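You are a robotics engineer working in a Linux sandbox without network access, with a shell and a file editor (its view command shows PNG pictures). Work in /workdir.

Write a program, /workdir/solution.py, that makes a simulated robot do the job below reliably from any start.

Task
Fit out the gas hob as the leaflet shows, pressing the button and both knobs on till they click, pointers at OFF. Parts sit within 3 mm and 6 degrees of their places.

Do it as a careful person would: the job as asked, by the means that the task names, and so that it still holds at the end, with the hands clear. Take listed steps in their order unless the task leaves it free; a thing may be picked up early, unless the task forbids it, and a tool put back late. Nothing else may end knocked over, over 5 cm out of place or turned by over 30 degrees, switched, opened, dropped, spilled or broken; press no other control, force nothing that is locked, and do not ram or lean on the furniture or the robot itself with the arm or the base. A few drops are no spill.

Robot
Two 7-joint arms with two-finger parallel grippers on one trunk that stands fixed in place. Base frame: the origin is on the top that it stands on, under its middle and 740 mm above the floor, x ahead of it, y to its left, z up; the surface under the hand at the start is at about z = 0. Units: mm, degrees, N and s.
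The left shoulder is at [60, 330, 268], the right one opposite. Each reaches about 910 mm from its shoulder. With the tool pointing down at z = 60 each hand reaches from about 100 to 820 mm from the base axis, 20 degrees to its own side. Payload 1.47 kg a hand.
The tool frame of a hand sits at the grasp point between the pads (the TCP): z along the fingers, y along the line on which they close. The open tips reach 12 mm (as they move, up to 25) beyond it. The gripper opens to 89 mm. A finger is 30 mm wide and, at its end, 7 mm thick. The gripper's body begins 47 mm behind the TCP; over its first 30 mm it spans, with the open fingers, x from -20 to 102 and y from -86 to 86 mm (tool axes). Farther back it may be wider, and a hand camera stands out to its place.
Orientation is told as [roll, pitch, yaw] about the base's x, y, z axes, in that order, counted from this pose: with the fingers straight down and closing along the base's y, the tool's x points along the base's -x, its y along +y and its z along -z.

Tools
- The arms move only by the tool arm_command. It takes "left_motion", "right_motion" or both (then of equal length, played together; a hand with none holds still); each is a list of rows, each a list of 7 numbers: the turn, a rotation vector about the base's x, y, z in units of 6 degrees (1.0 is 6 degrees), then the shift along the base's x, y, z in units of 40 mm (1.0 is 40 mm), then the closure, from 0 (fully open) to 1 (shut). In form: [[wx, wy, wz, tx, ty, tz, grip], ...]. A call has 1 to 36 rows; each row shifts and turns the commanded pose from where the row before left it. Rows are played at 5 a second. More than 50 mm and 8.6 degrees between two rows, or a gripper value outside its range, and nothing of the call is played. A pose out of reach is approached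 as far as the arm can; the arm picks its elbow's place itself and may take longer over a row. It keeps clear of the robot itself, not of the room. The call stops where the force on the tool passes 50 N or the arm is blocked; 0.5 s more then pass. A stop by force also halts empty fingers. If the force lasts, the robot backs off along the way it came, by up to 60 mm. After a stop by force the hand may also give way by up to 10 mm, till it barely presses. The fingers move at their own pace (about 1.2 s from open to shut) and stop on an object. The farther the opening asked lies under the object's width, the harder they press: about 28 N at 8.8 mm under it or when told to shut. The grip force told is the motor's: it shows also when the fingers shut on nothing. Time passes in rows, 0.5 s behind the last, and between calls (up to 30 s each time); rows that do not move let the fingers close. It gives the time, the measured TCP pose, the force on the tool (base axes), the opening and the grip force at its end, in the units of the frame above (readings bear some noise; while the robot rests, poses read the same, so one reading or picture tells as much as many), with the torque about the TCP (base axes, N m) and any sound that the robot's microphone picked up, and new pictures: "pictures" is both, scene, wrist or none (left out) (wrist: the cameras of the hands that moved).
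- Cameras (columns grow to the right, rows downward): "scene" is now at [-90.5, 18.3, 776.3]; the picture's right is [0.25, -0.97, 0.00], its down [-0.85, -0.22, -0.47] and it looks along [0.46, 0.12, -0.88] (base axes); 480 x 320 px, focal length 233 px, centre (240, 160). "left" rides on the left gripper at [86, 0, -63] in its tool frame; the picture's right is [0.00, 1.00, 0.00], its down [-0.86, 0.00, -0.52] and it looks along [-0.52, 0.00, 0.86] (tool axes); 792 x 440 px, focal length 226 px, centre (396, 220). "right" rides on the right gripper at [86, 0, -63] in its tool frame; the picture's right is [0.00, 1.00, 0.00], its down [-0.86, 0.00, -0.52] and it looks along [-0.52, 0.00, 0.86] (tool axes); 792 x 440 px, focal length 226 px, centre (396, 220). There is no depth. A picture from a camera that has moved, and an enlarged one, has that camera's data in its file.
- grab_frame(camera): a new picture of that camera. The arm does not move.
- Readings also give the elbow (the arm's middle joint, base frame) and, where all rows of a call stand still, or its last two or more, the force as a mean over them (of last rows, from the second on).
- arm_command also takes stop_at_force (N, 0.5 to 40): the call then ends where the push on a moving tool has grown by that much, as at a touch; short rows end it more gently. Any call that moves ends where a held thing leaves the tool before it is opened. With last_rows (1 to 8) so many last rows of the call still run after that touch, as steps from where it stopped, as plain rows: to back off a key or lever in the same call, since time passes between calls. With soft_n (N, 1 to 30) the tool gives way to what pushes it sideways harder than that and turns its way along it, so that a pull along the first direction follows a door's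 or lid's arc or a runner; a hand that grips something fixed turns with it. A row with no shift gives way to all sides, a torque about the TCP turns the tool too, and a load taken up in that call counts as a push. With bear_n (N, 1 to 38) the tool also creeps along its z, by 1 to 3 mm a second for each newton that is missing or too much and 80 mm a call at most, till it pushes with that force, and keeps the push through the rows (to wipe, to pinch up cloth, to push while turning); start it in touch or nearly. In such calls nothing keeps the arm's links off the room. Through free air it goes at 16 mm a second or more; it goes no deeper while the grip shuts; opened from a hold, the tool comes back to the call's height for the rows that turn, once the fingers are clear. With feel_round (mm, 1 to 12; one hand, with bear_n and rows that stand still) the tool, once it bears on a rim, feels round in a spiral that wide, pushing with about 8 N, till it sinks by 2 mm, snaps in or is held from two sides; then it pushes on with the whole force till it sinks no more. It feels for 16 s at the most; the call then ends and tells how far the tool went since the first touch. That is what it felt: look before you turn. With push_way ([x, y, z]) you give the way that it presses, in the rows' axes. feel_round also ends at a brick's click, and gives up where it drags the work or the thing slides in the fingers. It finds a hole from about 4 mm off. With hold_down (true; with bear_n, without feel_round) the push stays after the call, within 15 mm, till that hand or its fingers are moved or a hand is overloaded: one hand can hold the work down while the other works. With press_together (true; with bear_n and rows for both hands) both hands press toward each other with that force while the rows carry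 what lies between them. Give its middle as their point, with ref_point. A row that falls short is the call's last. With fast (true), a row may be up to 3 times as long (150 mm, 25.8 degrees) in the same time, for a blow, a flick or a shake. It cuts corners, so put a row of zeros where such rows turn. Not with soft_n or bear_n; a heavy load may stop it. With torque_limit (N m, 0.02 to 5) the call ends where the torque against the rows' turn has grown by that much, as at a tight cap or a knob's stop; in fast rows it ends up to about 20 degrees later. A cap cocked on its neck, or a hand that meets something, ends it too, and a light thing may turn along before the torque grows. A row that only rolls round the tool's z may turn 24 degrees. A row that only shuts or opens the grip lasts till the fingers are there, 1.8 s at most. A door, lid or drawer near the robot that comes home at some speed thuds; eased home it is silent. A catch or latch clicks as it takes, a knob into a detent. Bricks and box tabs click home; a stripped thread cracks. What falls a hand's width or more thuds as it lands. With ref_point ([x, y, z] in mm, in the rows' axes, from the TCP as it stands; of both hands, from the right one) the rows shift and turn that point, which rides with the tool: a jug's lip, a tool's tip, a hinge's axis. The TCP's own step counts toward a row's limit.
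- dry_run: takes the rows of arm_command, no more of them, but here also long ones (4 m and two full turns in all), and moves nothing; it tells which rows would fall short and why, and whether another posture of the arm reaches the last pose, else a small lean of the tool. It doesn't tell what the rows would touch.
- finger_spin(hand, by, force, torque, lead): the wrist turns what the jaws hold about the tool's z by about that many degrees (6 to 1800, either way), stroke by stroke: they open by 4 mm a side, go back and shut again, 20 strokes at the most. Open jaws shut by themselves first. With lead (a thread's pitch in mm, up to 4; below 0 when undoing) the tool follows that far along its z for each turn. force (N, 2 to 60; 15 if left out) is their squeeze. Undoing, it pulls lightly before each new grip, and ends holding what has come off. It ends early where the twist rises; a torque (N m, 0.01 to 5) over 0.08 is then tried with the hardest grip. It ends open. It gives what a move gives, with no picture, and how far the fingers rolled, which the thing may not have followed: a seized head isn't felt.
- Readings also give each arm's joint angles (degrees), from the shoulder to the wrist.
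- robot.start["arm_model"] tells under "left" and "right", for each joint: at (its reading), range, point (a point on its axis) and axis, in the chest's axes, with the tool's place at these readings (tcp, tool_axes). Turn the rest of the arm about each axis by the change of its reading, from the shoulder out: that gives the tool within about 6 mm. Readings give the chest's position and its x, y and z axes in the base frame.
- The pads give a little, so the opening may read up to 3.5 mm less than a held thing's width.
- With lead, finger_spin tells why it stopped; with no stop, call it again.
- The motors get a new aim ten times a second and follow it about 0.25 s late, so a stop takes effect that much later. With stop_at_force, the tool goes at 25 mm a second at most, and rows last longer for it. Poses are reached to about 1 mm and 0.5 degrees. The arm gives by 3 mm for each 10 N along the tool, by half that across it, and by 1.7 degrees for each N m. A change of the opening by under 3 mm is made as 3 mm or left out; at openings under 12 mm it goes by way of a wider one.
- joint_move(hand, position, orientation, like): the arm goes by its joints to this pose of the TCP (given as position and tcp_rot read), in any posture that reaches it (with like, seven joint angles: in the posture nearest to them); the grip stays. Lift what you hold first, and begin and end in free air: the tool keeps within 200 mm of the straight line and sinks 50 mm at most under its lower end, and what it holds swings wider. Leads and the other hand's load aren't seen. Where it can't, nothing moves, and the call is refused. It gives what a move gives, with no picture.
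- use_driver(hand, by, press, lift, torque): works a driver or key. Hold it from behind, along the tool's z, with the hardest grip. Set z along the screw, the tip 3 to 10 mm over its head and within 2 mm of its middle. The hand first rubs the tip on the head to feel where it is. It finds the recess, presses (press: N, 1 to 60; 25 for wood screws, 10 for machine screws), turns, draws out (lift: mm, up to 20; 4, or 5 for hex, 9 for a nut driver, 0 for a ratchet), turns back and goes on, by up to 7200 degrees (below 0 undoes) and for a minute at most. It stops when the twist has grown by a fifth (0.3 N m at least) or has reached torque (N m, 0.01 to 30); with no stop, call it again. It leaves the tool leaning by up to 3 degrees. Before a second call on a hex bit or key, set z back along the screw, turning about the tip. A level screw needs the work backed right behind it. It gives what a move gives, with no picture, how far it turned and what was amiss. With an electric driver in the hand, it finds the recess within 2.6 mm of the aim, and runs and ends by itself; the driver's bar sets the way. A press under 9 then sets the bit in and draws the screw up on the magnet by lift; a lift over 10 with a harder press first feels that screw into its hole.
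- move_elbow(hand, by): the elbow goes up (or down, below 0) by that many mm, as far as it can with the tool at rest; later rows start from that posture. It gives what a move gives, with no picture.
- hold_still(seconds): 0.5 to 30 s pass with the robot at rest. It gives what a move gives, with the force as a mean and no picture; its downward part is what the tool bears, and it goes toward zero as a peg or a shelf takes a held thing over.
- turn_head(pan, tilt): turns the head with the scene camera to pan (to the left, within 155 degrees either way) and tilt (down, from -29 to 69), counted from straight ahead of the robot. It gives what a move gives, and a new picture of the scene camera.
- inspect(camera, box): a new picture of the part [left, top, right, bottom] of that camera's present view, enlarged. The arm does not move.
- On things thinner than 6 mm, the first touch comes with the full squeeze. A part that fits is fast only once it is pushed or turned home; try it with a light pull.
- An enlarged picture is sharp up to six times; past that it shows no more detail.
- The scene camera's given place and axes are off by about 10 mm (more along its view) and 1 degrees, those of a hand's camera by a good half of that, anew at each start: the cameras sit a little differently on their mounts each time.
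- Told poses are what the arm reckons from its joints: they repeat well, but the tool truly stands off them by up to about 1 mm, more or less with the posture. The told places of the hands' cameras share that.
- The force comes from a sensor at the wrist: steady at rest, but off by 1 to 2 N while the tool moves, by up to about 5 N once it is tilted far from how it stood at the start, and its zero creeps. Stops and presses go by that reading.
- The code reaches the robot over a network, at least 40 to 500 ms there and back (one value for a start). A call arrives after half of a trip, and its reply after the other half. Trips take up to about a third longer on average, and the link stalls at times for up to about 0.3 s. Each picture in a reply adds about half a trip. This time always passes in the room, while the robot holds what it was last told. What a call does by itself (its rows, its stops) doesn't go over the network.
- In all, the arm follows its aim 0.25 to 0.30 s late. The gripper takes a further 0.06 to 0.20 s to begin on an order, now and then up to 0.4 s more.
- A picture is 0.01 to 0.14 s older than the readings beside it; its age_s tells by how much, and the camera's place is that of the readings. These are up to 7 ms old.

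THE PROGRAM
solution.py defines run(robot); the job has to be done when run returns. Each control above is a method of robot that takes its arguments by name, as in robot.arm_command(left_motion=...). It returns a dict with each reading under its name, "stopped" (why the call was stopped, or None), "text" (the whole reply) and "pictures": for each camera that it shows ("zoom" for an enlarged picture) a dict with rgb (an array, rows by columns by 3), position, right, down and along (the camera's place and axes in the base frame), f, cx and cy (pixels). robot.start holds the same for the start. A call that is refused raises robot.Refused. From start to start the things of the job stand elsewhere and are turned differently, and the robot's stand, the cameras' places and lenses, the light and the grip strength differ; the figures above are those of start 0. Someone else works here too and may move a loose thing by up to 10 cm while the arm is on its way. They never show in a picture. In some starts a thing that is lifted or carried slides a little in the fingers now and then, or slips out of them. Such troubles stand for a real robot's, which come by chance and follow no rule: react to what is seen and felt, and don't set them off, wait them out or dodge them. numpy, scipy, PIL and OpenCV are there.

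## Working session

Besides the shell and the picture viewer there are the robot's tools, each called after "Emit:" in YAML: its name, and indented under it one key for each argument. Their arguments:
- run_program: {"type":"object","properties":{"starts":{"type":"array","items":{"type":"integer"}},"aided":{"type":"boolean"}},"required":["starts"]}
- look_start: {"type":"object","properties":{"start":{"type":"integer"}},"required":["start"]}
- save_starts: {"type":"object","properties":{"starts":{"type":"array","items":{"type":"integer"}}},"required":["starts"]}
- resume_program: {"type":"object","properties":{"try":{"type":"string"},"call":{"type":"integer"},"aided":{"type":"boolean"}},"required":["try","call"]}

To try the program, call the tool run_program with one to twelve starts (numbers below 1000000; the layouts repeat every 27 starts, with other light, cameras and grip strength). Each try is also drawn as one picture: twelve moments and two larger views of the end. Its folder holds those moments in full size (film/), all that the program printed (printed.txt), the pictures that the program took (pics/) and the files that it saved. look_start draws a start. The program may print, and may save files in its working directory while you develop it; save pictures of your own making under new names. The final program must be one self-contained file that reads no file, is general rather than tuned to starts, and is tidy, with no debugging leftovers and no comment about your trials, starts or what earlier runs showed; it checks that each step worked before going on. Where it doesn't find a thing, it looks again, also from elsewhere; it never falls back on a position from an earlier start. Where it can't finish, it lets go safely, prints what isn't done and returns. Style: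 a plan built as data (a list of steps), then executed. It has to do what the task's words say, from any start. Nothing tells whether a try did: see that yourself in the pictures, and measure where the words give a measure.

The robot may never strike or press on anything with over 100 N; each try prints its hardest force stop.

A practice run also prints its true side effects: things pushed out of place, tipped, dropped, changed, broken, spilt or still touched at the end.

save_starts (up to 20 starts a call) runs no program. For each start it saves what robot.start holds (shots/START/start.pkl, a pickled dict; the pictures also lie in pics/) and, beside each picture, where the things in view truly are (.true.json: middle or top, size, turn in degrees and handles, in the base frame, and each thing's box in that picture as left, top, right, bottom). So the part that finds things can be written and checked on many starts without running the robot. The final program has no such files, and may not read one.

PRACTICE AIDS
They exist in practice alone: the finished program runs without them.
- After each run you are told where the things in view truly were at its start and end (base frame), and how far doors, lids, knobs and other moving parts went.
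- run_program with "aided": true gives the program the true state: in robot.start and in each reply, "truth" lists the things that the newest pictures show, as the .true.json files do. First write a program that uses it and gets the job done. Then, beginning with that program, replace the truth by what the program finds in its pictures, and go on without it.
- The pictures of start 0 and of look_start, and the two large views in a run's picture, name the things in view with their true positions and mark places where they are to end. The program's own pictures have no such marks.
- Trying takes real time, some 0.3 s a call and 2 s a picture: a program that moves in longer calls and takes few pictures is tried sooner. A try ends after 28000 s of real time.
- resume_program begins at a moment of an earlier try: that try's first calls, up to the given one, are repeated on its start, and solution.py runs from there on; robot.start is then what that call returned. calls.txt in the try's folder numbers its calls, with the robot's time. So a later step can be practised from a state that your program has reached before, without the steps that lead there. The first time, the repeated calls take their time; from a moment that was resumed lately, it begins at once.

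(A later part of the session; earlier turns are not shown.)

```bash
cd /workdir && cat src/d_hand.py src/e_view.py
```

```text
# ----------------------------------------------------------------------------------------------------
# Moving the hands

PARKED = np.array([-155.0, -15, 0, 40, 0, -25, 0])      # upright over its own base, clear of all


class Rig:
    """The robot with its latest readings and its two hands, of which one works while the other waits."""

    def __init__(self, robot, bench):
        self.robot, self.bench, self.readings = robot, bench, robot.start
        self.clicks = 0
        self.random = np.random.default_rng(0)
        self.hands = [Hand(self, side) for side in ("left", "right")]

    def call(self, control, **arguments):
        reply = getattr(self.robot, control)(**arguments)
        if "time_s" in reply:
            self.readings = reply
        self.clicks += any(sound in str(reply.get("heard")) for sound in ("snap", "click"))
        return reply

    @property
    def working_hand(self):
        return min(self.hands, key=lambda hand: hand.is_parked)

    def spheres(self):
        return np.vstack([hand.spheres(hand.posture) for hand in self.hands] + [MAST_SPHERES])


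class Hand:
    def __init__(self, rig, side):
        self.rig, self.side, self.arm = rig, side, Arm(rig.robot.start, side)
        self.aim, self.closure = self.pose, 0.0     # as last commanded
        self.held = None                            # the Grip on the part that it carries
        self.is_parked = False
        self.failed = []                            # hovering postures that led to no grip
        self.refused = []                           # postures that the robot would not go to

    def reading(self, name):
        return np.array(self.rig.readings[f"{self.side}_{name}"], float)

    @property
    def other(self):
        return next(hand for hand in self.rig.hands if hand is not self)

    @property
    def posture(self):
        return self.reading("joint angles")

    @property
    def pose(self):
        turned = Rotation.from_euler("xyz", self.reading("tcp_rot"), degrees=True)
        return make_pose(self.reading("position"), turned.as_matrix() @ TOOL_DOWN)

    @property
    def load(self):
        return Part(self.held.kind, self.pose @ inverse(self.held.tool))

    @property
    def opening(self):
        return float(np.clip(self.reading("grip_width"), 0, FULL_OPENING))

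    def spheres(self, posture):
        centres, radii, _ = self.arm.spheres(posture, hand_spheres(self.opening))
        return np.vstack([np.c_[centres[0], radii], self.arm.column])

    def space(self, blocks, opening=None, parked=False):
        """The room that this arm has with the other one where it is, or else parked."""
        other = self.other.spheres(PARKED if parked else self.other.posture)
        on_tool = hand_spheres(self.opening if opening is None else opening)
        return Space(self.arm, on_tool, blocks, other, self.failed)

    def travel_space(self, goal):
        """On its way the hand keeps above all loose parts, wherever they may be."""
        bench = self.rig.bench
        space = self.space(bench.obstacles() + [Block(bench.top, (4000, 4000), 0, SUPPORT.height)])
        if self.held:
            load = placed(part_spheres(self.held.kind), inverse(self.held.tool))
            space.on_tool = np.vstack([space.on_tool, load])
            up_now, up_then = self.pose[2, :3], self.arm.tool_pose(goal)[2, :3]
            space.load_up = up_then if up_now @ up_then > 0.97 else None
        return space

    def reaches_well(self, spot):
        return 260 < norm(spot - self.arm.shoulder[:2]) < 620 and spot[0] > 100

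    def plumb_at(self, point, roll=0.0):
        """A tool pose that points down; unless it is rolled, its camera is on the side away from the shoulder."""
        x, y = (point - self.arm.shoulder)[:2]
        return make_pose(point, turn(Z, math.degrees(math.atan2(y, x)) + 180 + roll) @ TOOL_DOWN)

    def nearest_first(self, *rolls):
        """Rising rolls of the wrist, begun from the end that it is nearer to."""
        return rolls if self.posture[6] < 0 else rolls[::-1]

    def posture_for(self, pose, room=20.0):
        """An easy posture for a pose in free air, or None."""
        postures = self.arm.solve(pose)
        if len(postures):
            space = self.space(self.rig.bench.obstacles(), parked=True)
            postures = postures[np.min(space.clearance(postures), 0) > room]
        return postures[np.argmin(self.arm.awkwardness(postures))] if len(postures) else None

    def park(self):
        if not self.is_parked:
            self.follow_route(PARKED)
            self.is_parked = True

    def travel(self, goal):
        """Go to a posture through free air, with the other hand out of the way."""
        self.other.park()
        self.follow_route(goal)

    def try_travel(self, goal):
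        try:
            self.travel(goal)
        except Setback:
            return False
        return True

    def follow_route(self, goal):
        self.is_parked = False
        for _ in range(8):
            route = RouteSearch(self.travel_space(goal), self.posture, goal, self.refused).run(self.rig.random)
            if all(self.follow_line(a, b) for a, b in zip(route, route[1:])):
                return
        raise Setback(f"the {self.side} arm does not get to its goal")

    def follow_line(self, start, end, stretch=50.0):
        """Move by the joints, in stretches so short that the arm keeps to the planned line."""
        postures = np.linspace(start, end, 1 + math.ceil(max(np.abs(end - start)[:6].max(), 1) / stretch))
        for before, posture in zip(postures, postures[1:]):
            pose = self.arm.tool_pose(posture)
            angles = Rotation.from_matrix(pose[:3, :3] @ TOOL_DOWN).as_euler("xyz", degrees=True)
            try:
                reply = self.rig.call("joint_move", hand=self.side, position=pose[:3, 3].tolist(),
                                      orientation=angles.tolist(), like=posture.tolist())
            except self.rig.robot.Refused:
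                if stretch > 10 and self.follow_line(before, posture, stretch / 2.5):
                    continue
                self.refused.append(posture)
                return False
            self.aim = self.pose if reply["stopped"] else pose
            self.check_load()
            if reply["stopped"]:
                self.refused.append(posture)
            elbow = self.arm.frames(posture)[1][3][0]
            if reply["stopped"] or norm(self.reading("elbow") - elbow) > 60:
                return False
        return True

    def rows_to(self, target, stride):
        shift = target[:3, 3] - self.aim[:3, 3]
        twist = Rotation.from_matrix(target[:3, :3] @ self.aim[:3, :3].T).as_rotvec(degrees=True)
        count = int(np.clip(math.ceil(max(norm(shift) / stride, norm(twist) / 5)), 1, 33))
        return [[*(twist / count / 6), *(shift / count / 40), self.closure]] * count

    def command(self, rows, **options):
        return self.rig.call("arm_command", **{f"{self.side}_motion": rows}, **options)

    def still(self, count):
        return [[0.0] * 6 + [self.closure]] * count

    def glide(self, target, stride=20.0, **options):
        """Move the tool along a straight line. Tells whether it arrived."""
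        start = self.aim[:3, 3]
        reply = self.command(self.rows_to(target, stride), **options)
        arrived = not reply["stopped"] and norm(self.pose[:3, 3] - target[:3, 3]) < 3
        if arrived:
            self.aim = target
        else:
            way = unit(target[:3, 3] - start)
            self.aim = make_pose(start + way * (way @ (self.pose[:3, 3] - start)), self.aim[:3, :3])
        self.check_load()
        return arrived

    def settle(self, target):
        """Glide to a pose, then take out the error that the arm's readings show. Tells whether it arrived."""
        if not self.glide(target, 5, stop_at_force=10):
            return False
        self.glide(target @ inverse(self.pose) @ target)
        return True

    def rise(self, height):
        """Go straight up until the TCP is that high."""
        if height > self.aim[2, 3] + 1:
            self.glide(raised(self.aim, height - self.aim[2, 3]))

    def set_opening(self, opening):
        if abs(1 - opening / FULL_OPENING - self.closure) > 0.005:
            self.closure = float(np.clip(1 - opening / FULL_OPENING, 0, 1))
            self.command(self.still(1))

    def check_load(self):
        if self.held and ("left the tool" in str(self.rig.readings.get("stopped"))
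                          or self.opening < min(self.held.kind.width - 5, self.held.kind.width * 0.7)):
            part, self.held = self.load, None
            self.rig.bench.doubt(part)
            raise Setback(f"the {part.kind.name} slipped out of the fingers")


# ----------------------------------------------------------------------------------------------------
# Pictures

HAND_CAMERA = make_pose([86, 0, -63], turn(Y, -31.1) @ turn(Z, 90))     # in the tool's frame
GREY, GREEN, RED = np.array([[1 / 3, 1 / 3, 1 / 3], [-0.5, 1, -0.5], [1, -0.5, -0.5]], np.float32)
BENCH_GREEN = 0.14      # how much greener than grey the bench top is


def smoothed(picture):
    return cv2.GaussianBlur(np.asarray(picture["rgb"], np.float32), (0, 0), 0.7) + 8


class Camera:
    """What is learnt about one camera: its tint, and the shift and turn from its told place to the true one."""

    def __init__(self, picture):
        self.mount = np.zeros(6)
        colours = smoothed(picture).reshape(-1, 3)
        colours = colours[colours @ GREY > 50]
        counts, levels = np.histogram(np.log(colours) @ GREEN, 100, (-0.15, 0.35))
        counts = gaussian_filter1d(counts.astype(float), 1.5)
        pairs = counts * np.interp(levels[:-1] + BENCH_GREEN, levels[:-1], counts, right=0)
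        self.balance = np.array([1, math.exp(-levels[np.argmax(pairs)]), 1], np.float32)

    def correction(self, mount=None):
        mount = self.mount if mount is None else mount
        return make_pose(mount[:3], rotation_by(mount[3:]))


class View:
    """A picture, with the spheres (the robot's body) and the blocks that hide things in it."""

    def __init__(self, picture, camera, spheres):
        self.camera, self.colours = camera, smoothed(picture) * camera.balance
        self.size = np.array(self.colours.shape[1::-1])
        self.focal, self.centre = picture["f"], np.array([picture["cx"], picture["cy"]]) - 0.5
        axes = np.stack([picture["right"], picture["down"], picture["along"]], 1)
        self.told = make_pose(picture["position"], axes)
        self.spheres = spheres[norm(spheres[:, :3] - picture["position"]) > spheres[:, 3] + 4]
        grey, greenness = self.colours @ GREY, np.log(self.colours) @ GREEN / BENCH_GREEN
        self.shade = grey / self.bench_level(grey, (greenness > 0.6) & (grey > 40))
        self.bench = np.clip(1.4 * greenness - 0.2, 0, 1) * np.clip(3 * self.shade - 1, 0, 1)
        self.free_depth = self.depth_map(self.spheres)

    def bench_level(self, grey, is_bench):
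        """How bright the bench is round each pixel."""
        def spread(values):
            small = cv2.resize(values.astype(np.float32), tuple(self.size // 8), interpolation=cv2.INTER_AREA)
            return cv2.resize(cv2.GaussianBlur(small, (0, 0), self.focal / 60), tuple(self.size))
        overall = np.median(grey[is_bench] if is_bench.any() else grey)
        return (spread(grey * is_bench) + 0.01 * overall) / (spread(is_bench) + 0.01)

    def compared_with(self, earlier):
        """Makes all that looks as in an earlier picture from the same place count as bare ground."""
        self.bench = np.clip(1.5 - 7 * np.abs(np.log(self.colours / earlier.colours)).max(-1), 0, 1)
        return self

    def depth_map(self, spheres, margin=2.0):
        """For every fourth pixel, how far the sight is free of these spheres."""
        rays, centres = unit(self.rays(level_grid((0, 0), self.size, 4, 0)[..., :2])), spheres[:, :3] - self.eye
        along = rays @ centres.T
        met = (along > 0) & (norm(centres) ** 2 - along ** 2 < (spheres[:, 3] + margin) ** 2)
        return np.where(met, along, 1e4).min(-1).astype(np.float32)

    def pose(self, mount=None):
        return self.told @ self.camera.correction(mount)

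    @property
    def eye(self):
        return self.pose()[:3, 3]

    def rays(self, pixels):
        pose = self.pose()
        return (pixels - self.centre) / self.focal @ pose[:3, :2].T + pose[:3, 2]

    def project(self, points, mount=None):
        pose = self.pose(mount)
        local = (points - pose[:3, 3]) @ pose[:3, :3]
        return self.centre + self.focal * local[..., :2] / np.maximum(local[..., 2:], 1e-3)

    def scale(self, points):
        """Pixels to the millimetre at these points."""
        return self.focal / norm(points - self.eye)

    def detail(self, points):
        """The same on a level surface, in the direction in which it is foreshortened."""
        return self.scale(points) * unit(self.eye - points)[..., 2]

    def shows(self, points, blocks=()):
        pixels = self.project(points)
        shown = ((pixels >= 2) & (pixels < self.size - 3)).all(-1)
        shown &= sample(self.free_depth, pixels / 4, cv2.INTER_NEAREST) > norm(points - self.eye)
        for block in blocks:
            shown &= ~block.hides(points, self.eye)
        return shown

    def at(self, channel, points):
        return sample(channel, self.project(points))


def sample(channel, pixels, how=cv2.INTER_LINEAR):
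    grid = np.clip(pixels, -1e4, 1e4).astype(np.float32).reshape(len(pixels), -1, 2)
    values = cv2.remap(channel, grid, None, how, borderMode=cv2.BORDER_REPLICATE)
    return values.reshape(pixels.shape[:-1] + channel.shape[2:])


def level_grid(low, high, cell, z):
    """Points of a level grid; its first index runs along y and its second along x."""
    x, y = np.meshgrid(np.arange(low[0], high[0], cell), np.arange(low[1], high[1], cell))
    return np.stack([x, y, np.full(x.shape, float(z))], -1)


def find_bench_top(views):
    """The pose and the half sizes of the green bench top, whose far long edge runs along the wall, or None."""
    grid = level_grid((-1500, -1700), (1700, 1700), 10, 0)
    green = np.zeros(grid.shape[:2], bool)
    for view in views:
        near = norm(grid - view.eye) < 2.6 * view.eye[2]
        green |= near & view.shows(grid) & (view.at(view.bench, grid) > 0.7)
    green = cv2.morphologyEx(green.astype(np.uint8), cv2.MORPH_OPEN, np.ones((3, 3)))
    _, labels, stats, _ = cv2.connectedComponentsWithStats(green)
    points = grid[(green > 0) & (stats[labels, cv2.CC_STAT_AREA] > 150)]
    if len(points) < 2000:
        return None
    (x, y), sides, yaw = cv2.minAreaRect(points[:, :2].astype(np.float32))
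    yaw = wrap(yaw + (90 if sides[0] < sides[1] else 0) - 90, 180) + 90
    return upright(x, y, 0, yaw), np.array([max(sides), min(sides)]) / 2
```

```bash
cd /workdir && cat src/f_find.py
```

```text
# ----------------------------------------------------------------------------------------------------
# Finding things in pictures

# Mixes of the colours in which the ground is brighter than a thing of that colour.
CONTRASTS = {"steel": [7 * GREEN], "light": [3 * GREEN - 1.5 * GREY], "dark": [3 * GREEN + 1.5 * GREY],
             "glossy": [3 * GREEN + 1.5 * GREY, 5 * GREEN], "red": [GREY - 1.5 * RED]}
MOUNT_ERROR = np.array([5.0, 5.0, 5.0, 0.6, 0.6, 0.6])
LEVEL_LEEWAY = np.array([15.0, 15.0, 0, 0, 0, 8.0])     # of a thing that stands on something level
FLOATING_LEEWAY = LEVEL_LEEWAY + [0, 0, 8, 0, 0, 0]
LEANING_LEEWAY = LEVEL_LEEWAY + [0, 0, 8, 12, 12, 0]
FAINTEST_EDGE = 0.22
CLOSE_BY = 260.0
OUTLINE, SPOT, RIM = range(3)


def box(x, y, z):
    return np.array(list(itertools.product(x, y, z)), float)


def lathed(*profile):
    return np.vstack([ring(radius, z, 48) for radius, z in profile])


def circle(centre, radius, z):
    return ring(radius, z, int(np.clip(2 * radius, 10, 48))) + [*centre, 0]


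def underneath(radius, z):
    return circle((0, 0), radius, z)[::-1]


@dataclass
class Shape:
    """How a thing looks: the corners of its convex solids, and closed lines round its finer features."""
    colour: str
    solids: list
    spots: tuple = ()       # darker than what is round them
    rims: tuple = ()        # darker or brighter, as the light falls
    spacing: float = 3.0

    def edges(self, pose, eye):
        """Points on the edges seen from `eye`, the edges' directions there, and the sort of each edge.

        Spots and rims run counterclockwise when seen from the side on which they show.
        """
        def flat(points):
            x, y, z = (apply(pose, points) - eye).T
            return np.c_[x, y].astype(np.float32) / np.maximum(-z, 1).astype(np.float32)[:, None]

        def faces_eye(loop):
            return cv2.contourArea(loop, oriented=True) > 0.02 * cv2.arcLength(loop, closed=True) ** 2

        hulls = [solid[cv2.convexHull(flat(solid), returnPoints=False).ravel()] for solid in self.solids]
        spots, rims = ([loop for loop in loops if faces_eye(flat(loop))] for loops in (self.spots, self.rims))
        loops = hulls + spots + rims
        starts, spans = np.vstack(loops), np.vstack([np.roll(loop, -1, 0) - loop for loop in loops])
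        counts = np.maximum(np.round(norm(spans) / self.spacing), 1).astype(int)
        side = np.repeat(np.arange(len(counts)), counts)
        shares = (np.arange(len(side)) - (np.cumsum(counts) - counts)[side] + 0.5) / counts[side]
        points = starts[side] + shares[:, None] * spans[side]
        owner = np.repeat(np.arange(len(loops)), [len(loop) for loop in loops])[side]
        sorts = np.repeat([OUTLINE, SPOT, RIM], [len(hulls), len(spots), len(rims)])[owner]
        keep, depths = np.ones(len(points), bool), eye[2] - apply(pose, points)[:, 2]
        for index, corners in enumerate(map(flat, hulls)):
            outward = unit(np.roll(corners, -1, 0) - corners) @ [[0, -1], [1, 0]]
            beyond = (flat(points) @ outward.T - (corners * outward).sum(1)).max(1)
            keep &= (sorts != OUTLINE) | (owner == index) | (beyond * depths > 1)
        return points[keep], unit(spans[side])[keep], sorts[keep]

    def stencil(self, yaw, cell, band):
        """Weights that give 1 on a map where the shape is 1 and the ground round it is 0."""
        plans = [solid @ turn(Z, yaw)[:2].T / cell for solid in self.solids]
        reach, pen = math.ceil(band / cell), cv2.getStructuringElement
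        half = math.ceil(np.abs(np.vstack(plans)).max()) + reach + 1
        body = np.zeros((2 * half + 1,) * 2, np.uint8)
        for plan in plans:
            cv2.fillConvexPoly(body, cv2.convexHull(((plan + half) * 16).astype(np.int32)), 1, shift=4)
        pen = pen(cv2.MORPH_ELLIPSE, (2 * reach + 1,) * 2)
        inner, outer = body - cv2.erode(body, pen), cv2.dilate(body, pen) - body
        return (inner / inner.sum() - outer / outer.sum()).astype(np.float32)


def all_round(points, count):
    return [points @ turn(Z, angle).T for angle in np.arange(count) * 360 / count]


def support_shape():
    quarter = [box((69.1, 78.8), (-78.8, 78.8), (28.1, 37.8)), box((25, 78.8), (-3.9, 3.9), (39.8, 47.9)),
               lathed((4, 0), (4, 28))[::4] + [SUPPORT_LEG, SUPPORT_LEG, 0]]
    return Shape("dark", [solid for piece in quarter for solid in all_round(piece, 4)], spacing=5.0)


def crown_shape(radius, tip):
    """Its plumb faces mirror the bench, so only those that look up make the outline."""
    inner, outer, bore, spigot = radius - 1.7, radius + 0.1, radius - 14.6, radius - 9.4
    slot = np.array([(inner, 0.75, 20), (inner, -0.75, 20), (outer, -0.75, 19.5), (outer, 0.75, 19.5)])
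    top, bottom = (radius - 0.2, 19.3), (radius - 0.2, 9.5)
    solids = {UPRIGHT: [lathed(top)], UPSIDE_DOWN: [lathed(bottom)],
              ON_ITS_SIDE: [lathed(top, bottom), lathed((spigot, 0.3), (spigot, 9))]}
    rims = [circle((0, 0), bore, 19.4), underneath(bore, 0), underneath(spigot, 0.3)]
    return Shape("light", solids[tip], all_round(slot, 24) if tip == UPRIGHT else (), rims)


def cap_shape(radius):
    solids = [lathed((radius - 0.1, 7.1), (radius - 0.1, 14.2), (radius - 1.85, 16)),
              lathed((radius - 16.8, 0), (radius - 15.6, 1.3), (radius - 15.6, 7))]
    return Shape("dark", solids, rims=[underneath(radius - 16.2, 0.6)])


@functools.cache
def shape_of(kind, tip=UPRIGHT):
    if kind is SUPPORT:
        return support_shape()
    if kind is KNOB:
        return Shape("glossy", [lathed((18, 0), (17.7, 22), (15.7, 24))], [underneath(3.4, 1.2)])
    if kind is BUTTON:
        return Shape("red", [lathed((10.9, 0), (10.7, 16), (8.7, 18))], [underneath(4.4, 1.2)],
                     [circle((0, 0), 10.7, 16)])
    return crown_shape(kind.radius, tip) if kind.colour == "light" else cap_shape(kind.radius)


def hob_shape():
    plate = box(*np.outer(PLATE_HALF, (-1, 1)), (BODY_Z, PLATE_Z))
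    body = box(*np.outer(BODY_HALF, (-1, 1)), (0, BODY_Z))
    rims = [circle(LARGE_CUP, radius, CUP_Z - 0.4) for radius in (21.3, 31.8)]
    rims += [circle(SMALL_CUP, radius, CUP_Z - 0.4) for radius in (15.0, 24.8)]
    rims += [circle(xy, radius, 47.0) for xy in SOCKETS for radius in (6.0, 8.8)]
    return Shape("steel", [plate, body], [circle(xy, 2.55, PLATE_Z + 0.7) for xy in OFF_DOTS], rims, 6.0)


def leaflet_solid():
    (length, depth), ridge = LEAFLET_HALF, LEAFLET_HALF[1] - LEAFLET_LEAN * LEAFLET_HEIGHT
    return np.vstack([box((-length, length), (-depth, depth), [0]),
                      box((-length, length), [ridge], [LEAFLET_HEIGHT])])


HOB_SHAPE, LEAFLET_SHAPE = hob_shape(), Shape("light", [leaflet_solid()], spacing=10.0)
POINTER_SHAPE = Shape("light", [box((-1.5, 1.5), (4, 16.2), [KNOB.height])], spacing=0.5)


@dataclass
class Match:
    """Where a picture shows the edges of a shape."""
    view: View
    points: np.ndarray      # in the shape's frame
    pixels: np.ndarray
    normals: np.ndarray
    sorts: np.ndarray
    looked_for: int         # how many edge points are in sight
    in_all: int

    def misses(self, pose, mount=None):
        return ((self.view.project(apply(pose, self.points), mount) - self.pixels) * self.normals).sum(1)


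def match_edges(view, shape, pose, reach, blocks=()):
    """Looks for each edge of the shape within `reach` mm of where the pose puts it."""
    points, ways, sorts = shape.edges(pose, view.eye)
    in_all, shown = len(points), view.shows(apply(pose, points), blocks)
    shown &= (sorts == OUTLINE) | (view.scale(apply(pose, points)) * shape.spacing > 2.5)
    if shown.sum() < 6:
        return None
    points, ways, sorts = points[shown], ways[shown], sorts[shown]
    pixels = view.project(apply(pose, points))
    normals = unit(view.project(apply(pose, points + 0.1 * ways)) - pixels) @ [[0, 1], [-1, 0]]
    spans = np.maximum(reach * view.scale(apply(pose, points)), 1.5)
    steps = np.linspace(-1, 1, 2 * int(np.clip(2 * np.median(spans), 4, 24)) + 1)
    probes = pixels[:, None] + (spans[:, None] * steps)[..., None] * normals[:, None]
    inner, outer = (sample(view.colours, probes + side * normals[:, None]) for side in (-1, 1))
    change = (outer - inner) / ((outer + inner) @ GREY / 2).mean(1)[:, None, None]
    contrast, brighter = np.inner(change, CONTRASTS[shape.colour]).max(-1), 2.5 * change @ GREY
    strength = np.choose(sorts[:, None], [contrast, brighter, np.abs(brighter)])
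    best = np.argmax(strength * (1 - 0.4 * steps ** 2), 1)
    at = np.clip(best, 1, len(steps) - 2)
    before, peak, after = (strength[np.arange(len(at)), at + i] for i in (-1, 0, 1))
    finer = np.clip((before - after) / (2 * np.minimum(before - 2 * peak + after, -1e-6)), -1, 1)
    pixels += (spans * (steps[at] + finer * (steps[1] - steps[0])))[:, None] * normals
    found = (best == at) & (peak > FAINTEST_EDGE)
    return Match(view, points[found], pixels[found], normals[found], sorts[found], len(points), in_all)


@dataclass
class Fit:
    pose: np.ndarray
    agreement: float = 0.0      # the share of the edges in sight that were found in their place
    in_sight: float = 0.0       # the share of the edges in sight, in the best picture
    markings: float = 0.0       # the part of the agreement that comes from spots and rims

    @property
    def sureness(self):
        return self.agreement * min(1.0, 0.5 + self.in_sight)

    @property
    def is_sure(self):
        return self.sureness > 0.6

    @property
    def merit(self):
        """Of two fits to the same outline, the one that also explains markings is the better."""
        return self.sureness + 2 * min(self.markings, 0.12) * self.agreement


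def fit_shape(views, shape, pose, leeway, reaches, blocks=(), pivot=None, cameras=()):
    """Moves a pose until the shape's edges lie on those in the pictures.

    `leeway` is the likely shift and turn along the axes of `pivot`, by default the shape's own.
    The mounts of the given cameras are corrected along with the pose.
    """
    pivot = pose if pivot is None else pivot
    held_at, scales = inverse(pivot) @ pose, np.concatenate([leeway] + [MOUNT_ERROR] * len(cameras))
    state = np.concatenate([np.zeros(6)] + [camera.mount / MOUNT_ERROR for camera in cameras])
    free = np.flatnonzero(scales)

    def unpack(state):
        change, *mounts = (state * scales).reshape(-1, 6)
        return pivot @ make_pose(change[:3], rotation_by(change[3:])) @ held_at, dict(zip(cameras, mounts))

    def misses(state):
        pose, mounts = unpack(state)
        return np.concatenate([match.misses(pose, mounts.get(match.view.camera)) for match in matches])

    for reach in reaches:
        matches = list(filter(None, (match_edges(view, shape, pose, reach, blocks) for view in views)))
        if sum(len(match.points) for match in matches) < 6:
            return Fit(pose)
        scale = np.concatenate([match.view.scale(apply(pose, match.points)) for match in matches])
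        errors, step = misses(state), np.zeros(len(free))
        slopes = np.stack([misses(state + 0.01 * nudge) - errors for nudge in np.eye(len(state))[free]], 1) / 0.01
        for width in np.array([1, 0.5, 0.3, 0.2, 0.15]) * reach:
            left = errors + slopes @ step
            weights = 1 / (1 + (left / np.maximum(width * scale, 0.4)) ** 2) ** 2 / (1 + (0.7 * scale) ** 2)
            normal = (slopes.T * weights) @ slopes + np.eye(len(free))
            step = -np.linalg.solve(normal, slopes.T @ (weights * errors) + state[free])
        state[free] += step
        pose, mounts = unpack(state)
        for camera, mount in mounts.items():
            camera.mount = mount
    agreeing = np.abs(errors + slopes @ step) < np.maximum(0.8, 0.8 * scale)
    shares = agreeing / sum(match.looked_for for match in matches)
    return Fit(pose, shares.sum(), max(match.looked_for / match.in_all for match in matches),
               shares[np.concatenate([match.sorts for match in matches]) != OUTLINE].sum())


def solid_map(views, grid, bench, blocks=()):
    """For each point of a level grid: 0.5 where a thing is seen, -0.5 where the bench is, 0 where neither."""
    total, weight = np.zeros(grid.shape[:2]), np.full(grid.shape[:2], 1e-4)
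    for view in views:
        share = view.shows(grid, blocks) * view.detail(grid) ** 2
        total, weight = total + share * (0.5 - view.at(view.bench, grid)), weight + share
    return (total / weight * bench.holds(grid)).astype(np.float32)


def likely_places(solid, grid, shape, yaws, band, least):
    """Upright poses at which the shape stands out in a solid map, the clearest first."""
    cell = norm(grid[0, 1] - grid[0, 0])
    scores = np.array([cv2.filter2D(solid, -1, shape.stencil(yaw, cell, band), borderType=cv2.BORDER_CONSTANT)
                       for yaw in yaws])
    best = scores.max(0)
    peaks = np.argwhere((best > least) & (best == cv2.dilate(best, np.ones((9, 9)))))
    return [upright(*grid[i, j, :2], 0, yaws[np.argmax(scores[:, i, j])])
            for i, j in sorted(peaks, key=lambda peak: -best[tuple(peak)])]


def bench_grid(bench, cell, z, around=None):
    """A level grid over the whole bench, or else close round a point."""
    corners = apply(bench.top, box(*np.outer(bench.top_half, (-1, 1)), [0]))[:, :2]
    low, high = corners.min(0), corners.max(0)
    return level_grid(*((low, high) if around is None else (around[:2] - CLOSE_BY, around[:2] + CLOSE_BY)), cell, z)


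def find_hob(views, bench):
    """The rough pose of the hob's plate, either way round, or None."""
    grid = bench_grid(bench, 6, PLATE_Z)
    places = likely_places(solid_map(views, grid, bench), grid, HOB_SHAPE, range(0, 180, 3), 24, 0.5)
    return places[0] if places else None


def calibrate_on_hob(views, rough, cameras):
    """Fits the hob and the cameras' mounts together. The cups and sockets tell which end is which."""
    fit = fit_shape(views, HOB_SHAPE, rough, LEVEL_LEEWAY, (16, 10, 6, 4), cameras=cameras)
    fit = max((fit_shape(views, HOB_SHAPE, fit.pose @ upright(0, 0, 0, yaw), LEVEL_LEEWAY, (2,)) for yaw in (0, 180)),
              key=lambda fit: fit.agreement)
    return fit_shape(views, HOB_SHAPE, fit.pose, LEVEL_LEEWAY, (2.5, 1.5, 1.5), cameras=cameras)


def find_leaflet(views, bench):
    """The pose of the leaflet, which stands with its back to the wall, or None."""
    views = [view for view in views if view.eye[2] > LEAFLET_HEIGHT + 50]
    grid, blocks = bench_grid(bench, 6, 0), bench.hob_blocks()
    yaws = yaw_of(bench.top) + np.arange(-45, 46, 3)
    places = likely_places(solid_map(views, grid, bench, blocks), grid, LEAFLET_SHAPE, yaws, 24, 0.2)
    places = [place for place in places if bench.holds(apply(place, circle((0, 40), 80, 0))).all()][:4]
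    fits = [fit_shape(views, LEAFLET_SHAPE, place, LEVEL_LEEWAY, (40, 25, 12, 6, 4), blocks) for place in places]
    return max(fits, key=lambda fit: fit.agreement).pose if fits else None


def best_views(views, point, blocks, count=3):
    """The pictures that show a point, the closest first."""
    showing = [view for view in views if view.shows(point + ring(12, 0, 4), blocks).mean() > 0.6]
    return sorted(showing, key=lambda view: -view.detail(point))[:count]


def fit_part(views, kind, pose, reaches, blocks=()):
    """Fits a part that stands at about that pose."""
    fit = fit_shape(views, shape_of(kind), pose, LEVEL_LEEWAY, reaches, blocks)
    if kind is KNOB and fit.agreement:
        fit.pose = turned_to_pointer(views, fit.pose)
    return fit


def turned_to_pointer(views, pose):
    """A knob's pose, turned about its axis so that its y runs along the white pointer."""
    angles = np.arange(-180, 180, 2.0)
    rays = apply(pose, np.linspace((0, 6, KNOB.height), (0, 13, KNOB.height), 6) @ turn(Z, -angles))
    light = sum(view.at(view.shade, rays).mean(1) * view.scale(pose[:3, 3]) ** 2 for view in views)
    rough = pose @ upright(0, 0, 0, angles[np.argmax(gaussian_filter1d(light, 4, mode="wrap"))])
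    fit = fit_shape(views, POINTER_SHAPE, rough, LEVEL_LEEWAY * 2, (2, 1.2, 0.8))
    return rough @ upright(0, 0, 0, yaw_of(inverse(rough) @ fit.pose)) if fit.is_sure else rough


def fit_held(view, grip, tool, tolerance):
    """Fits a part in the fingers. Unless it looks to be where it was, it may have slid or swung."""
    kind, expected = grip.kind, tool @ inverse(grip.tool)
    fit = fit_shape([view], shape_of(kind), expected, LEVEL_LEEWAY, (4, 3, 2, 1.5))
    if not fit.is_sure or apart(fit.pose, expected) > tolerance:
        pads = tool @ upright(0, 0, tip_reach(kind.width) - 4)
        swings = (0, 10, -10, 20, -20, 32, -32) if kind is SUPPORT else (0,)
        guesses = [raised(pads @ make_pose(np.zeros(3), turn(Y, swing)) @ inverse(pads) @ expected, height)
                   for swing in swings for height in (0, -5, 5)]
        fits = [fit_shape([view], shape_of(kind), guess, np.array([4, 2, 4, 1, 6, 8.0]), (8, 5, 3, 2, 1.5), pivot=pads)
                for guess in guesses]
        fit = max(fits, key=lambda fit: fit.sureness)
    if kind is KNOB:
        fit.pose = turned_to_pointer([view], fit.pose)
    return fit


def looks_gone(views, part, blocks):
    """Whether a picture shows the bare bench where the part was."""
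    points = apply(part.pose, part_spheres(part.kind)[:, :3])
    return any(view.shows(points, blocks).mean() > 0.7 and np.median(view.at(view.bench, points)) > 0.7
               for view in views)


def find_parts(views, bench, around=None):
    """The parts that stand on the bench in these pictures, as (kind, fit), the surest first."""
    blocks, sightings = bench.screens(), []
    for kinds, z, yaws in (([SUPPORT], 34, range(0, 90, 4)), (ROUND_KINDS, 14, [0])):
        grid = bench_grid(bench, 4, z, around)
        solid = solid_map(views, grid, bench, blocks)
        for kind in kinds:
            for place in likely_places(solid, grid, shape_of(kind), yaws, 8, 0.25)[:12]:
                closest = best_views(views, raised(place, z)[:3, 3], blocks)
                sightings.append((kind, fit_part(closest, kind, place, (9, 6, 4, 2), blocks)))
    kept = []
    for kind, fit in sorted(sightings, key=lambda sighting: -sighting[1].sureness):
        if fit.is_sure and all(apart(fit.pose, other.pose) > 25 for _, other in kept):
            kept.append((kind, fit))
    return kept


def find_strays(views, bench, floor):
    """Points on the bench or on the hob's plate at which the pictures show a thing that is not known."""
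    grid = bench_grid(bench, 4, floor + 14)
    strange = cv2.blur(solid_map(views, grid, bench, bench.screens()), (3, 3)) > 0.1
    strange &= bench.holds(grid, margin=30) & (bench.floor(grid) == floor)
    for part in bench.loose + bench.seated():
        strange &= part.block.sideways(grid) > 10
    middles = cv2.connectedComponentsWithStats(cv2.dilate(strange.astype(np.uint8), np.ones((3, 3))))[3]
    return [grid[round(i), round(j)] for j, i in middles[1:]]


def ways_to_lie(kind):
    """The tips and yaws with which a fallen part may come to rest."""
    if kind is SUPPORT:
        return [(UPRIGHT, yaw) for yaw in range(0, 90, 10)]
    return [(UPRIGHT, 0), (UPSIDE_DOWN, 0)] + [(ON_ITS_SIDE, yaw) for yaw in range(0, 360, 30)]


def fit_fallen(views, bench, kind, point):
    """The likeliest fit of a part that lies near a point: any way up, and level or leaning on something."""
    def fitted(pose, reaches, leeway):
        return fit_shape(views, shape_of(kind, tip_of(pose)), pose, leeway, reaches, bench.hob_blocks(),
                         pivot=make_pose(kind.middle(pose)))

    spots = point + np.vstack([[0, 0, 0], ring(8 + 0.3 * kind.radius, 0, 6)])
    guesses = [kind.lying(*spot[:2], *way, bench.floor(spot)) for spot in spots for way in ways_to_lie(kind)]
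    fits = []
    for rough in sorted((fitted(guess, (16, 8, 4), FLOATING_LEEWAY) for guess in guesses),
                        key=lambda fit: -fit.merit)[:12]:
        part = Part(kind, rough.pose)
        fits.append(fitted(raised(part.pose, bench.floor(part.middle) - part.lowest), (4, 2, 1.5), LEVEL_LEEWAY))
        leaning = fitted(part.pose, (12, 8, 5, 3, 1.5), LEANING_LEEWAY)
        fits.append(replace(leaning, agreement=leaning.agreement - 0.1))
    best = max(fits, key=lambda fit: fit.merit)
    return replace(best, pose=turned_to_pointer(views, best.pose)) if kind is KNOB else best
```

```bash
cd /workdir && cat src/g_eyes.py
```

```text
# ----------------------------------------------------------------------------------------------------
# Looking

SEAT_TOLERANCE = 2.7
POINTER_AIM, POINTER_TOLERANCE = 3.0, 4.8       # before and after the press


class Eyes:
    """Takes the pictures and keeps the bench's record up to date from them."""

    def __init__(self, rig):
        self.rig, self.bench = rig, rig.bench
        self.cameras = {name: Camera(picture) for name, picture in rig.robot.start["pictures"].items()}
        self.bare_hob = {}      # for each hand: postures over the hob, and what was seen from them at first

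    def view(self, camera, picture, covers=()):
        return View(picture, self.cameras[camera], np.vstack([self.rig.spheres(), *covers]))

    def wide(self, hand, covers=()):
        return self.view(hand.side, self.rig.call("grab_frame", camera=hand.side)["pictures"][hand.side], covers)

    def zoomed(self, hand, part, margin=14.0):
        """An enlarged picture of a part."""
        told = self.rig.robot.start["pictures"][hand.side]
        size, focal = np.array(np.shape(told["rgb"])[1::-1]), told["f"]
        camera = hand.pose @ HAND_CAMERA @ self.cameras[hand.side].correction()
        local = apply(inverse(camera), part.middle + 0.2 * part.kind.height * UP)
        reach = size * np.clip((1.3 * part.kind.radius + margin) * focal / local[2] / size[1], 1 / 12, 1 / 2)
        middle = np.clip(size / 2 + focal * local[:2] / local[2], reach, size - reach)
        box = [round(edge) for edge in (*(middle - reach), *(middle + reach))]
        return self.view(hand.side, self.rig.call("inspect", camera=hand.side, box=box)["pictures"]["zoom"])

    def head_sweep(self, pans, tilt):
        return [self.view("scene", self.rig.call("turn_head", pan=pan, tilt=tilt)["pictures"]["scene"])
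                for pan in pans]

    def spin(self, hand, posture):
        """Pictures from one posture with the hand rolled to three angles."""
        views = []
        space = hand.space(self.bench.obstacles(), parked=True)
        for roll in hand.nearest_first(-120, 0, 120):
            goal = np.r_[posture[:6], roll]
            if np.min(space.clearance(goal)) > 15 and hand.try_travel(goal):
                views.append(self.wide(hand))
        return views

    def lookouts(self, hand, near):
        """Postures high over the bench with their distances from a pose, the nearest first."""
        poses = [hand.plumb_at(apply(upright(*hand.arm.shoulder[:2], 400, azimuth), [radius, 0, 0]))
                 for azimuth in range(-90, 91, 45) for radius in (300, 540)]
        found = [(apart(pose, near), hand, hand.posture_for(pose)) for pose in poses if self.bench.holds(pose[:3, 3])]
        return sorted((lookout for lookout in found if lookout[2] is not None), key=lambda lookout: lookout[0])

    def visits(self, hand, choices):
        """Takes the hand to one pose of each choice, the first that it can reach, and yields its posture."""
        for poses in choices:
            posture = next((posture for posture in map(hand.posture_for, poses) if posture is not None), None)
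            if posture is not None and hand.try_travel(posture):
                yield posture

    def look_round(self, hand, area, half=(160, 50)):
        """Holds the camera close above an area, by default of the hob's size, looking four ways in turn."""
        spans = [np.linspace(-length, length, 2 * round(length / 45) + 1) for length in half]
        spots = sorted(apply(area, box(*spans, [215])), key=lambda spot: (
            norm(spot[:2] - area[:2, 3]) / 3 + abs(norm(spot[:2] - hand.arm.shoulder[:2]) - 420)))
        return self.visits(hand, [[hand.plumb_at(spot, roll) @ upright(-70, 0) for spot in spots]
                                  for roll in hand.nearest_first(-135, -45, 45, 135)])

    def side_views(self, part):
        """Enlarged pictures of the place of a part, from three sides if the hands get there."""
        views = []
        for hand in sorted(self.rig.hands, key=lambda hand: hand.is_parked):
            choices = [[hand.plumb_at(part.middle + height * UP, roll + more) @ upright(back, 0)
                        for back in (0, 60, -60, 130) for height in (130, 190) for more in (0, 30, -30)]
                       for roll in hand.nearest_first(-110, 0, 110)]
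            if len(views) < 2:
                views += [self.zoomed(hand, part, 40) for _ in self.visits(hand, choices)]
        return views

    def find_bench(self):
        views = []
        for pans, tilt in (((-85, 85, 15), 52), ((50, -50, -130, 130, 0), 65)):
            views += self.head_sweep(pans, tilt)
            found = find_bench_top(views)
            if found:
                self.bench.top, self.bench.top_half = found
                return
        raise DeadEnd("the bench top is not in sight")

    def survey(self):
        """Find the hob, the leaflet and the parts, and calibrate the hands' cameras on the hob."""
        bench, hands, views = self.bench, self.rig.hands, []
        bench.hob = bench.leaflet = None
        for lookouts in itertools.zip_longest(*(self.lookouts(hand, bench.top) for hand in hands)):
            for _, hand, posture in filter(None, lookouts):
                views += self.spin(hand, posture)
            bench.hob = find_hob(views, bench)
            bench.leaflet = None if bench.hob is None else find_leaflet(views, bench)
            if bench.leaflet is None:
                continue
            for hand in sorted(hands, key=lambda hand: hand.is_parked):
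                self.bare_hob[hand] = [(posture, self.wide(hand)) for posture in self.look_round(hand, bench.hob)]
                views += [view for _, view in self.bare_hob[hand]]
            fit = calibrate_on_hob(views, bench.hob, [self.cameras[hand.side] for hand in hands])
            bench.hob, bench.leaflet = fit.pose, find_leaflet(views, bench)
            if fit.agreement > 0.55 and bench.leaflet is not None:
                self.note_parts(views)
                return
            bench.hob = bench.leaflet = None
        raise DeadEnd("the hob and its leaflet are not in sight")

    def note_parts(self, views, around=None):
        """Bring the list of loose parts up to date, the latest seen last. Gives those that were seen."""
        bench, blocks, seen = self.bench, self.bench.screens(), []
        for part in list(bench.loose):
            if part.stands_on_bench and (around is None or norm((part.middle - around)[:2]) < CLOSE_BY):
                under_hand = part.kind is SUPPORT and around is not None
                closest = views if under_hand else best_views(views, part.middle, blocks)
                fit = fit_part(closest, part.kind, part.pose, (7, 4, 2), blocks)
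                if fit.is_sure:
                    part.pose = fit.pose
                    seen.append(part)
                elif looks_gone(closest, part, blocks):
                    bench.forget(part)
        for kind, fit in find_parts(views, bench, around):
            rivals = [part for part in bench.loose if apart(part.pose, fit.pose) < 25]
            if kind not in bench.fallen and all(part.stands_on_bench and part not in seen and fit.in_sight > 0.85
                                                for part in rivals):
                seen.append(Part(kind, fit.pose))
                bench.loose = [part for part in bench.loose if part not in rivals]
        ranked = seen + [part for part in reversed(bench.loose) if part not in seen]
        bench.loose = [part for index, part in enumerate(ranked)
                       if sum(other.kind is part.kind for other in ranked[:index]) < bench.still_loose(part.kind)][::-1]
        return [part for part in seen if part in bench.loose]

    def sweeps(self, near):
        """Pictures from one lookout after another, beginning near a pose."""
        lookouts = [lookout for hand in self.rig.hands for lookout in self.lookouts(hand, near)]
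        for _, hand, posture in sorted(lookouts, key=lambda lookout: lookout[0] + 150 * lookout[1].is_parked):
            yield self.spin(hand, posture)

    def suspect_points(self, near):
        """Points at which a part may lie that was lost over a pose, as place after place is searched."""
        def strays(views, floor):
            return sorted(find_strays(views, self.bench, floor), key=lambda point: norm(point - near[:3, 3]))[:5]

        yield near[:3, 3]
        hand = self.rig.working_hand
        yield from strays([self.wide(hand) for _ in self.look_round(hand, near, (120, 120))], 0)
        yield from strays([self.wide(hand).compared_with(earlier)
                           for posture, earlier in self.bare_hob[hand] if hand.try_travel(posture)], PLATE_Z)
        for views in self.sweeps(near):
            self.note_parts(views)
            yield from strays(views, 0)

    def find_fallen(self, kind):
        """Search for a part that may lie any way up, with a close look at each suspect point."""
        bench, examined = self.bench, []
        seats = [bench.seat(step)[:3, 3] for step in PLAN if step.kind is kind and step not in bench.fitted]
        for point in itertools.chain(self.suspect_points(bench.last_seen.get(kind, bench.top)), seats):
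            if any(norm((point - other)[:2]) < 15 for other in examined):
                continue
            examined.append(point)
            views = self.side_views(Part(kind, upright(*point[:2], bench.floor(point))))
            fit = fit_fallen(views, bench, kind, point)
            part = Part(kind, fit.pose)
            if fit.is_sure and all(norm(part.middle - other.middle) > 8 for other in bench.loose + bench.seated()):
                bench.loose.append(part)
                bench.fallen.remove(kind)
                return

    def look_for(self, kind):
        """Look until a loose part of this kind is known, and any that fell. Tells whether one is."""
        def known():
            return any(part.kind is kind for part in self.bench.loose)

        if kind in self.bench.fallen:
            self.find_fallen(kind)
        elif not known():
            for views in self.sweeps(self.bench.last_seen.get(kind, self.bench.top)):
                self.note_parts(views)
                if known():
                    break
        return known()

    def measure_loose(self, hand, part):
        """Measure the part under the hand, and those round it. A fallen part has had its close look."""
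        if part.stands_on_bench and part not in self.note_parts([self.wide(hand)], hand.pose[:3, 3]):
            self.bench.forget(part)
            raise Setback(f"the {part.kind.name} is no longer where it was")

    def measure_held(self, hand, tolerance=0.7):
        """Measure how the part sits in the fingers."""
        grip = hand.held
        fit = fit_held(self.zoomed(hand, hand.load), grip, hand.pose, tolerance)
        if fit.sureness < 0.45:
            raise Setback(f"the {grip.kind.name} does not sit well in the fingers")
        hand.held = Grip(grip.kind, inverse(fit.pose) @ hand.pose)

    def measure_hob(self, hand):
        """Measure the hob from the posture in which the hand is to work on it."""
        covers = [placed(part_spheres(part.kind), part.pose) for part in self.bench.seated() + [hand.load]]
        fit = fit_shape([self.wide(hand, covers)], HOB_SHAPE, self.bench.hob, np.array([3, 3, 1, 0.2, 0.2, 1]),
                        (6, 3, 2, 1.5))
        if fit.agreement < 0.35:
            raise HobMoved("the hob is no longer where it was")
        here = apply(inverse(self.bench.hob), hand.pose[:3, 3] * [1, 1, 0] + CUP_Z * UP)
        self.bench.hob = upright(*apply(fit.pose, here)[:2], 0, yaw_of(fit.pose)) @ upright(*-here[:2])

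    def fit_at_seat(self, views, step):
        """Fits the step's part at its seat. Gives the fit and by how much the part is shifted and turned."""
        seat, period = self.bench.seat(step), step.kind.period
        fit = fit_part(views, step.kind, seat, (8, 5, 3, 1.5))
        return fit, apart(fit.pose, seat), abs(wrap(yaw_of(inverse(seat) @ fit.pose), period)) if period else 0

    def check_seated(self, hand, step, most_turn):
        """Look at a part that was let go. One that is not on its seat counts as loose again."""
        fit, shifted, turned = self.fit_at_seat([self.zoomed(hand, Part(step.kind, self.bench.seat(step)))], step)
        if fit.sureness < 0.45 or shifted > SEAT_TOLERANCE or turned > most_turn:
            self.bench.undo(step)
            raise Setback(f"the {step.kind.name} is not on its seat")

    def look_over(self):
        """Look the hob over and undo the steps whose parts have left their seats. Caps hide the crowns."""
        hand = self.rig.working_hand
        views = [self.wide(hand) for _ in self.look_round(hand, self.bench.hob)]
        for step, part in list(zip(self.bench.fitted, self.bench.seated())):
            closest = best_views(views, part.middle, ())
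            fit, shifted, _ = self.fit_at_seat(closest, step)
            if closest and step.kind.colour != "light" and (fit.agreement < 0.35 or shifted > 5):
                self.bench.undo(step)
```

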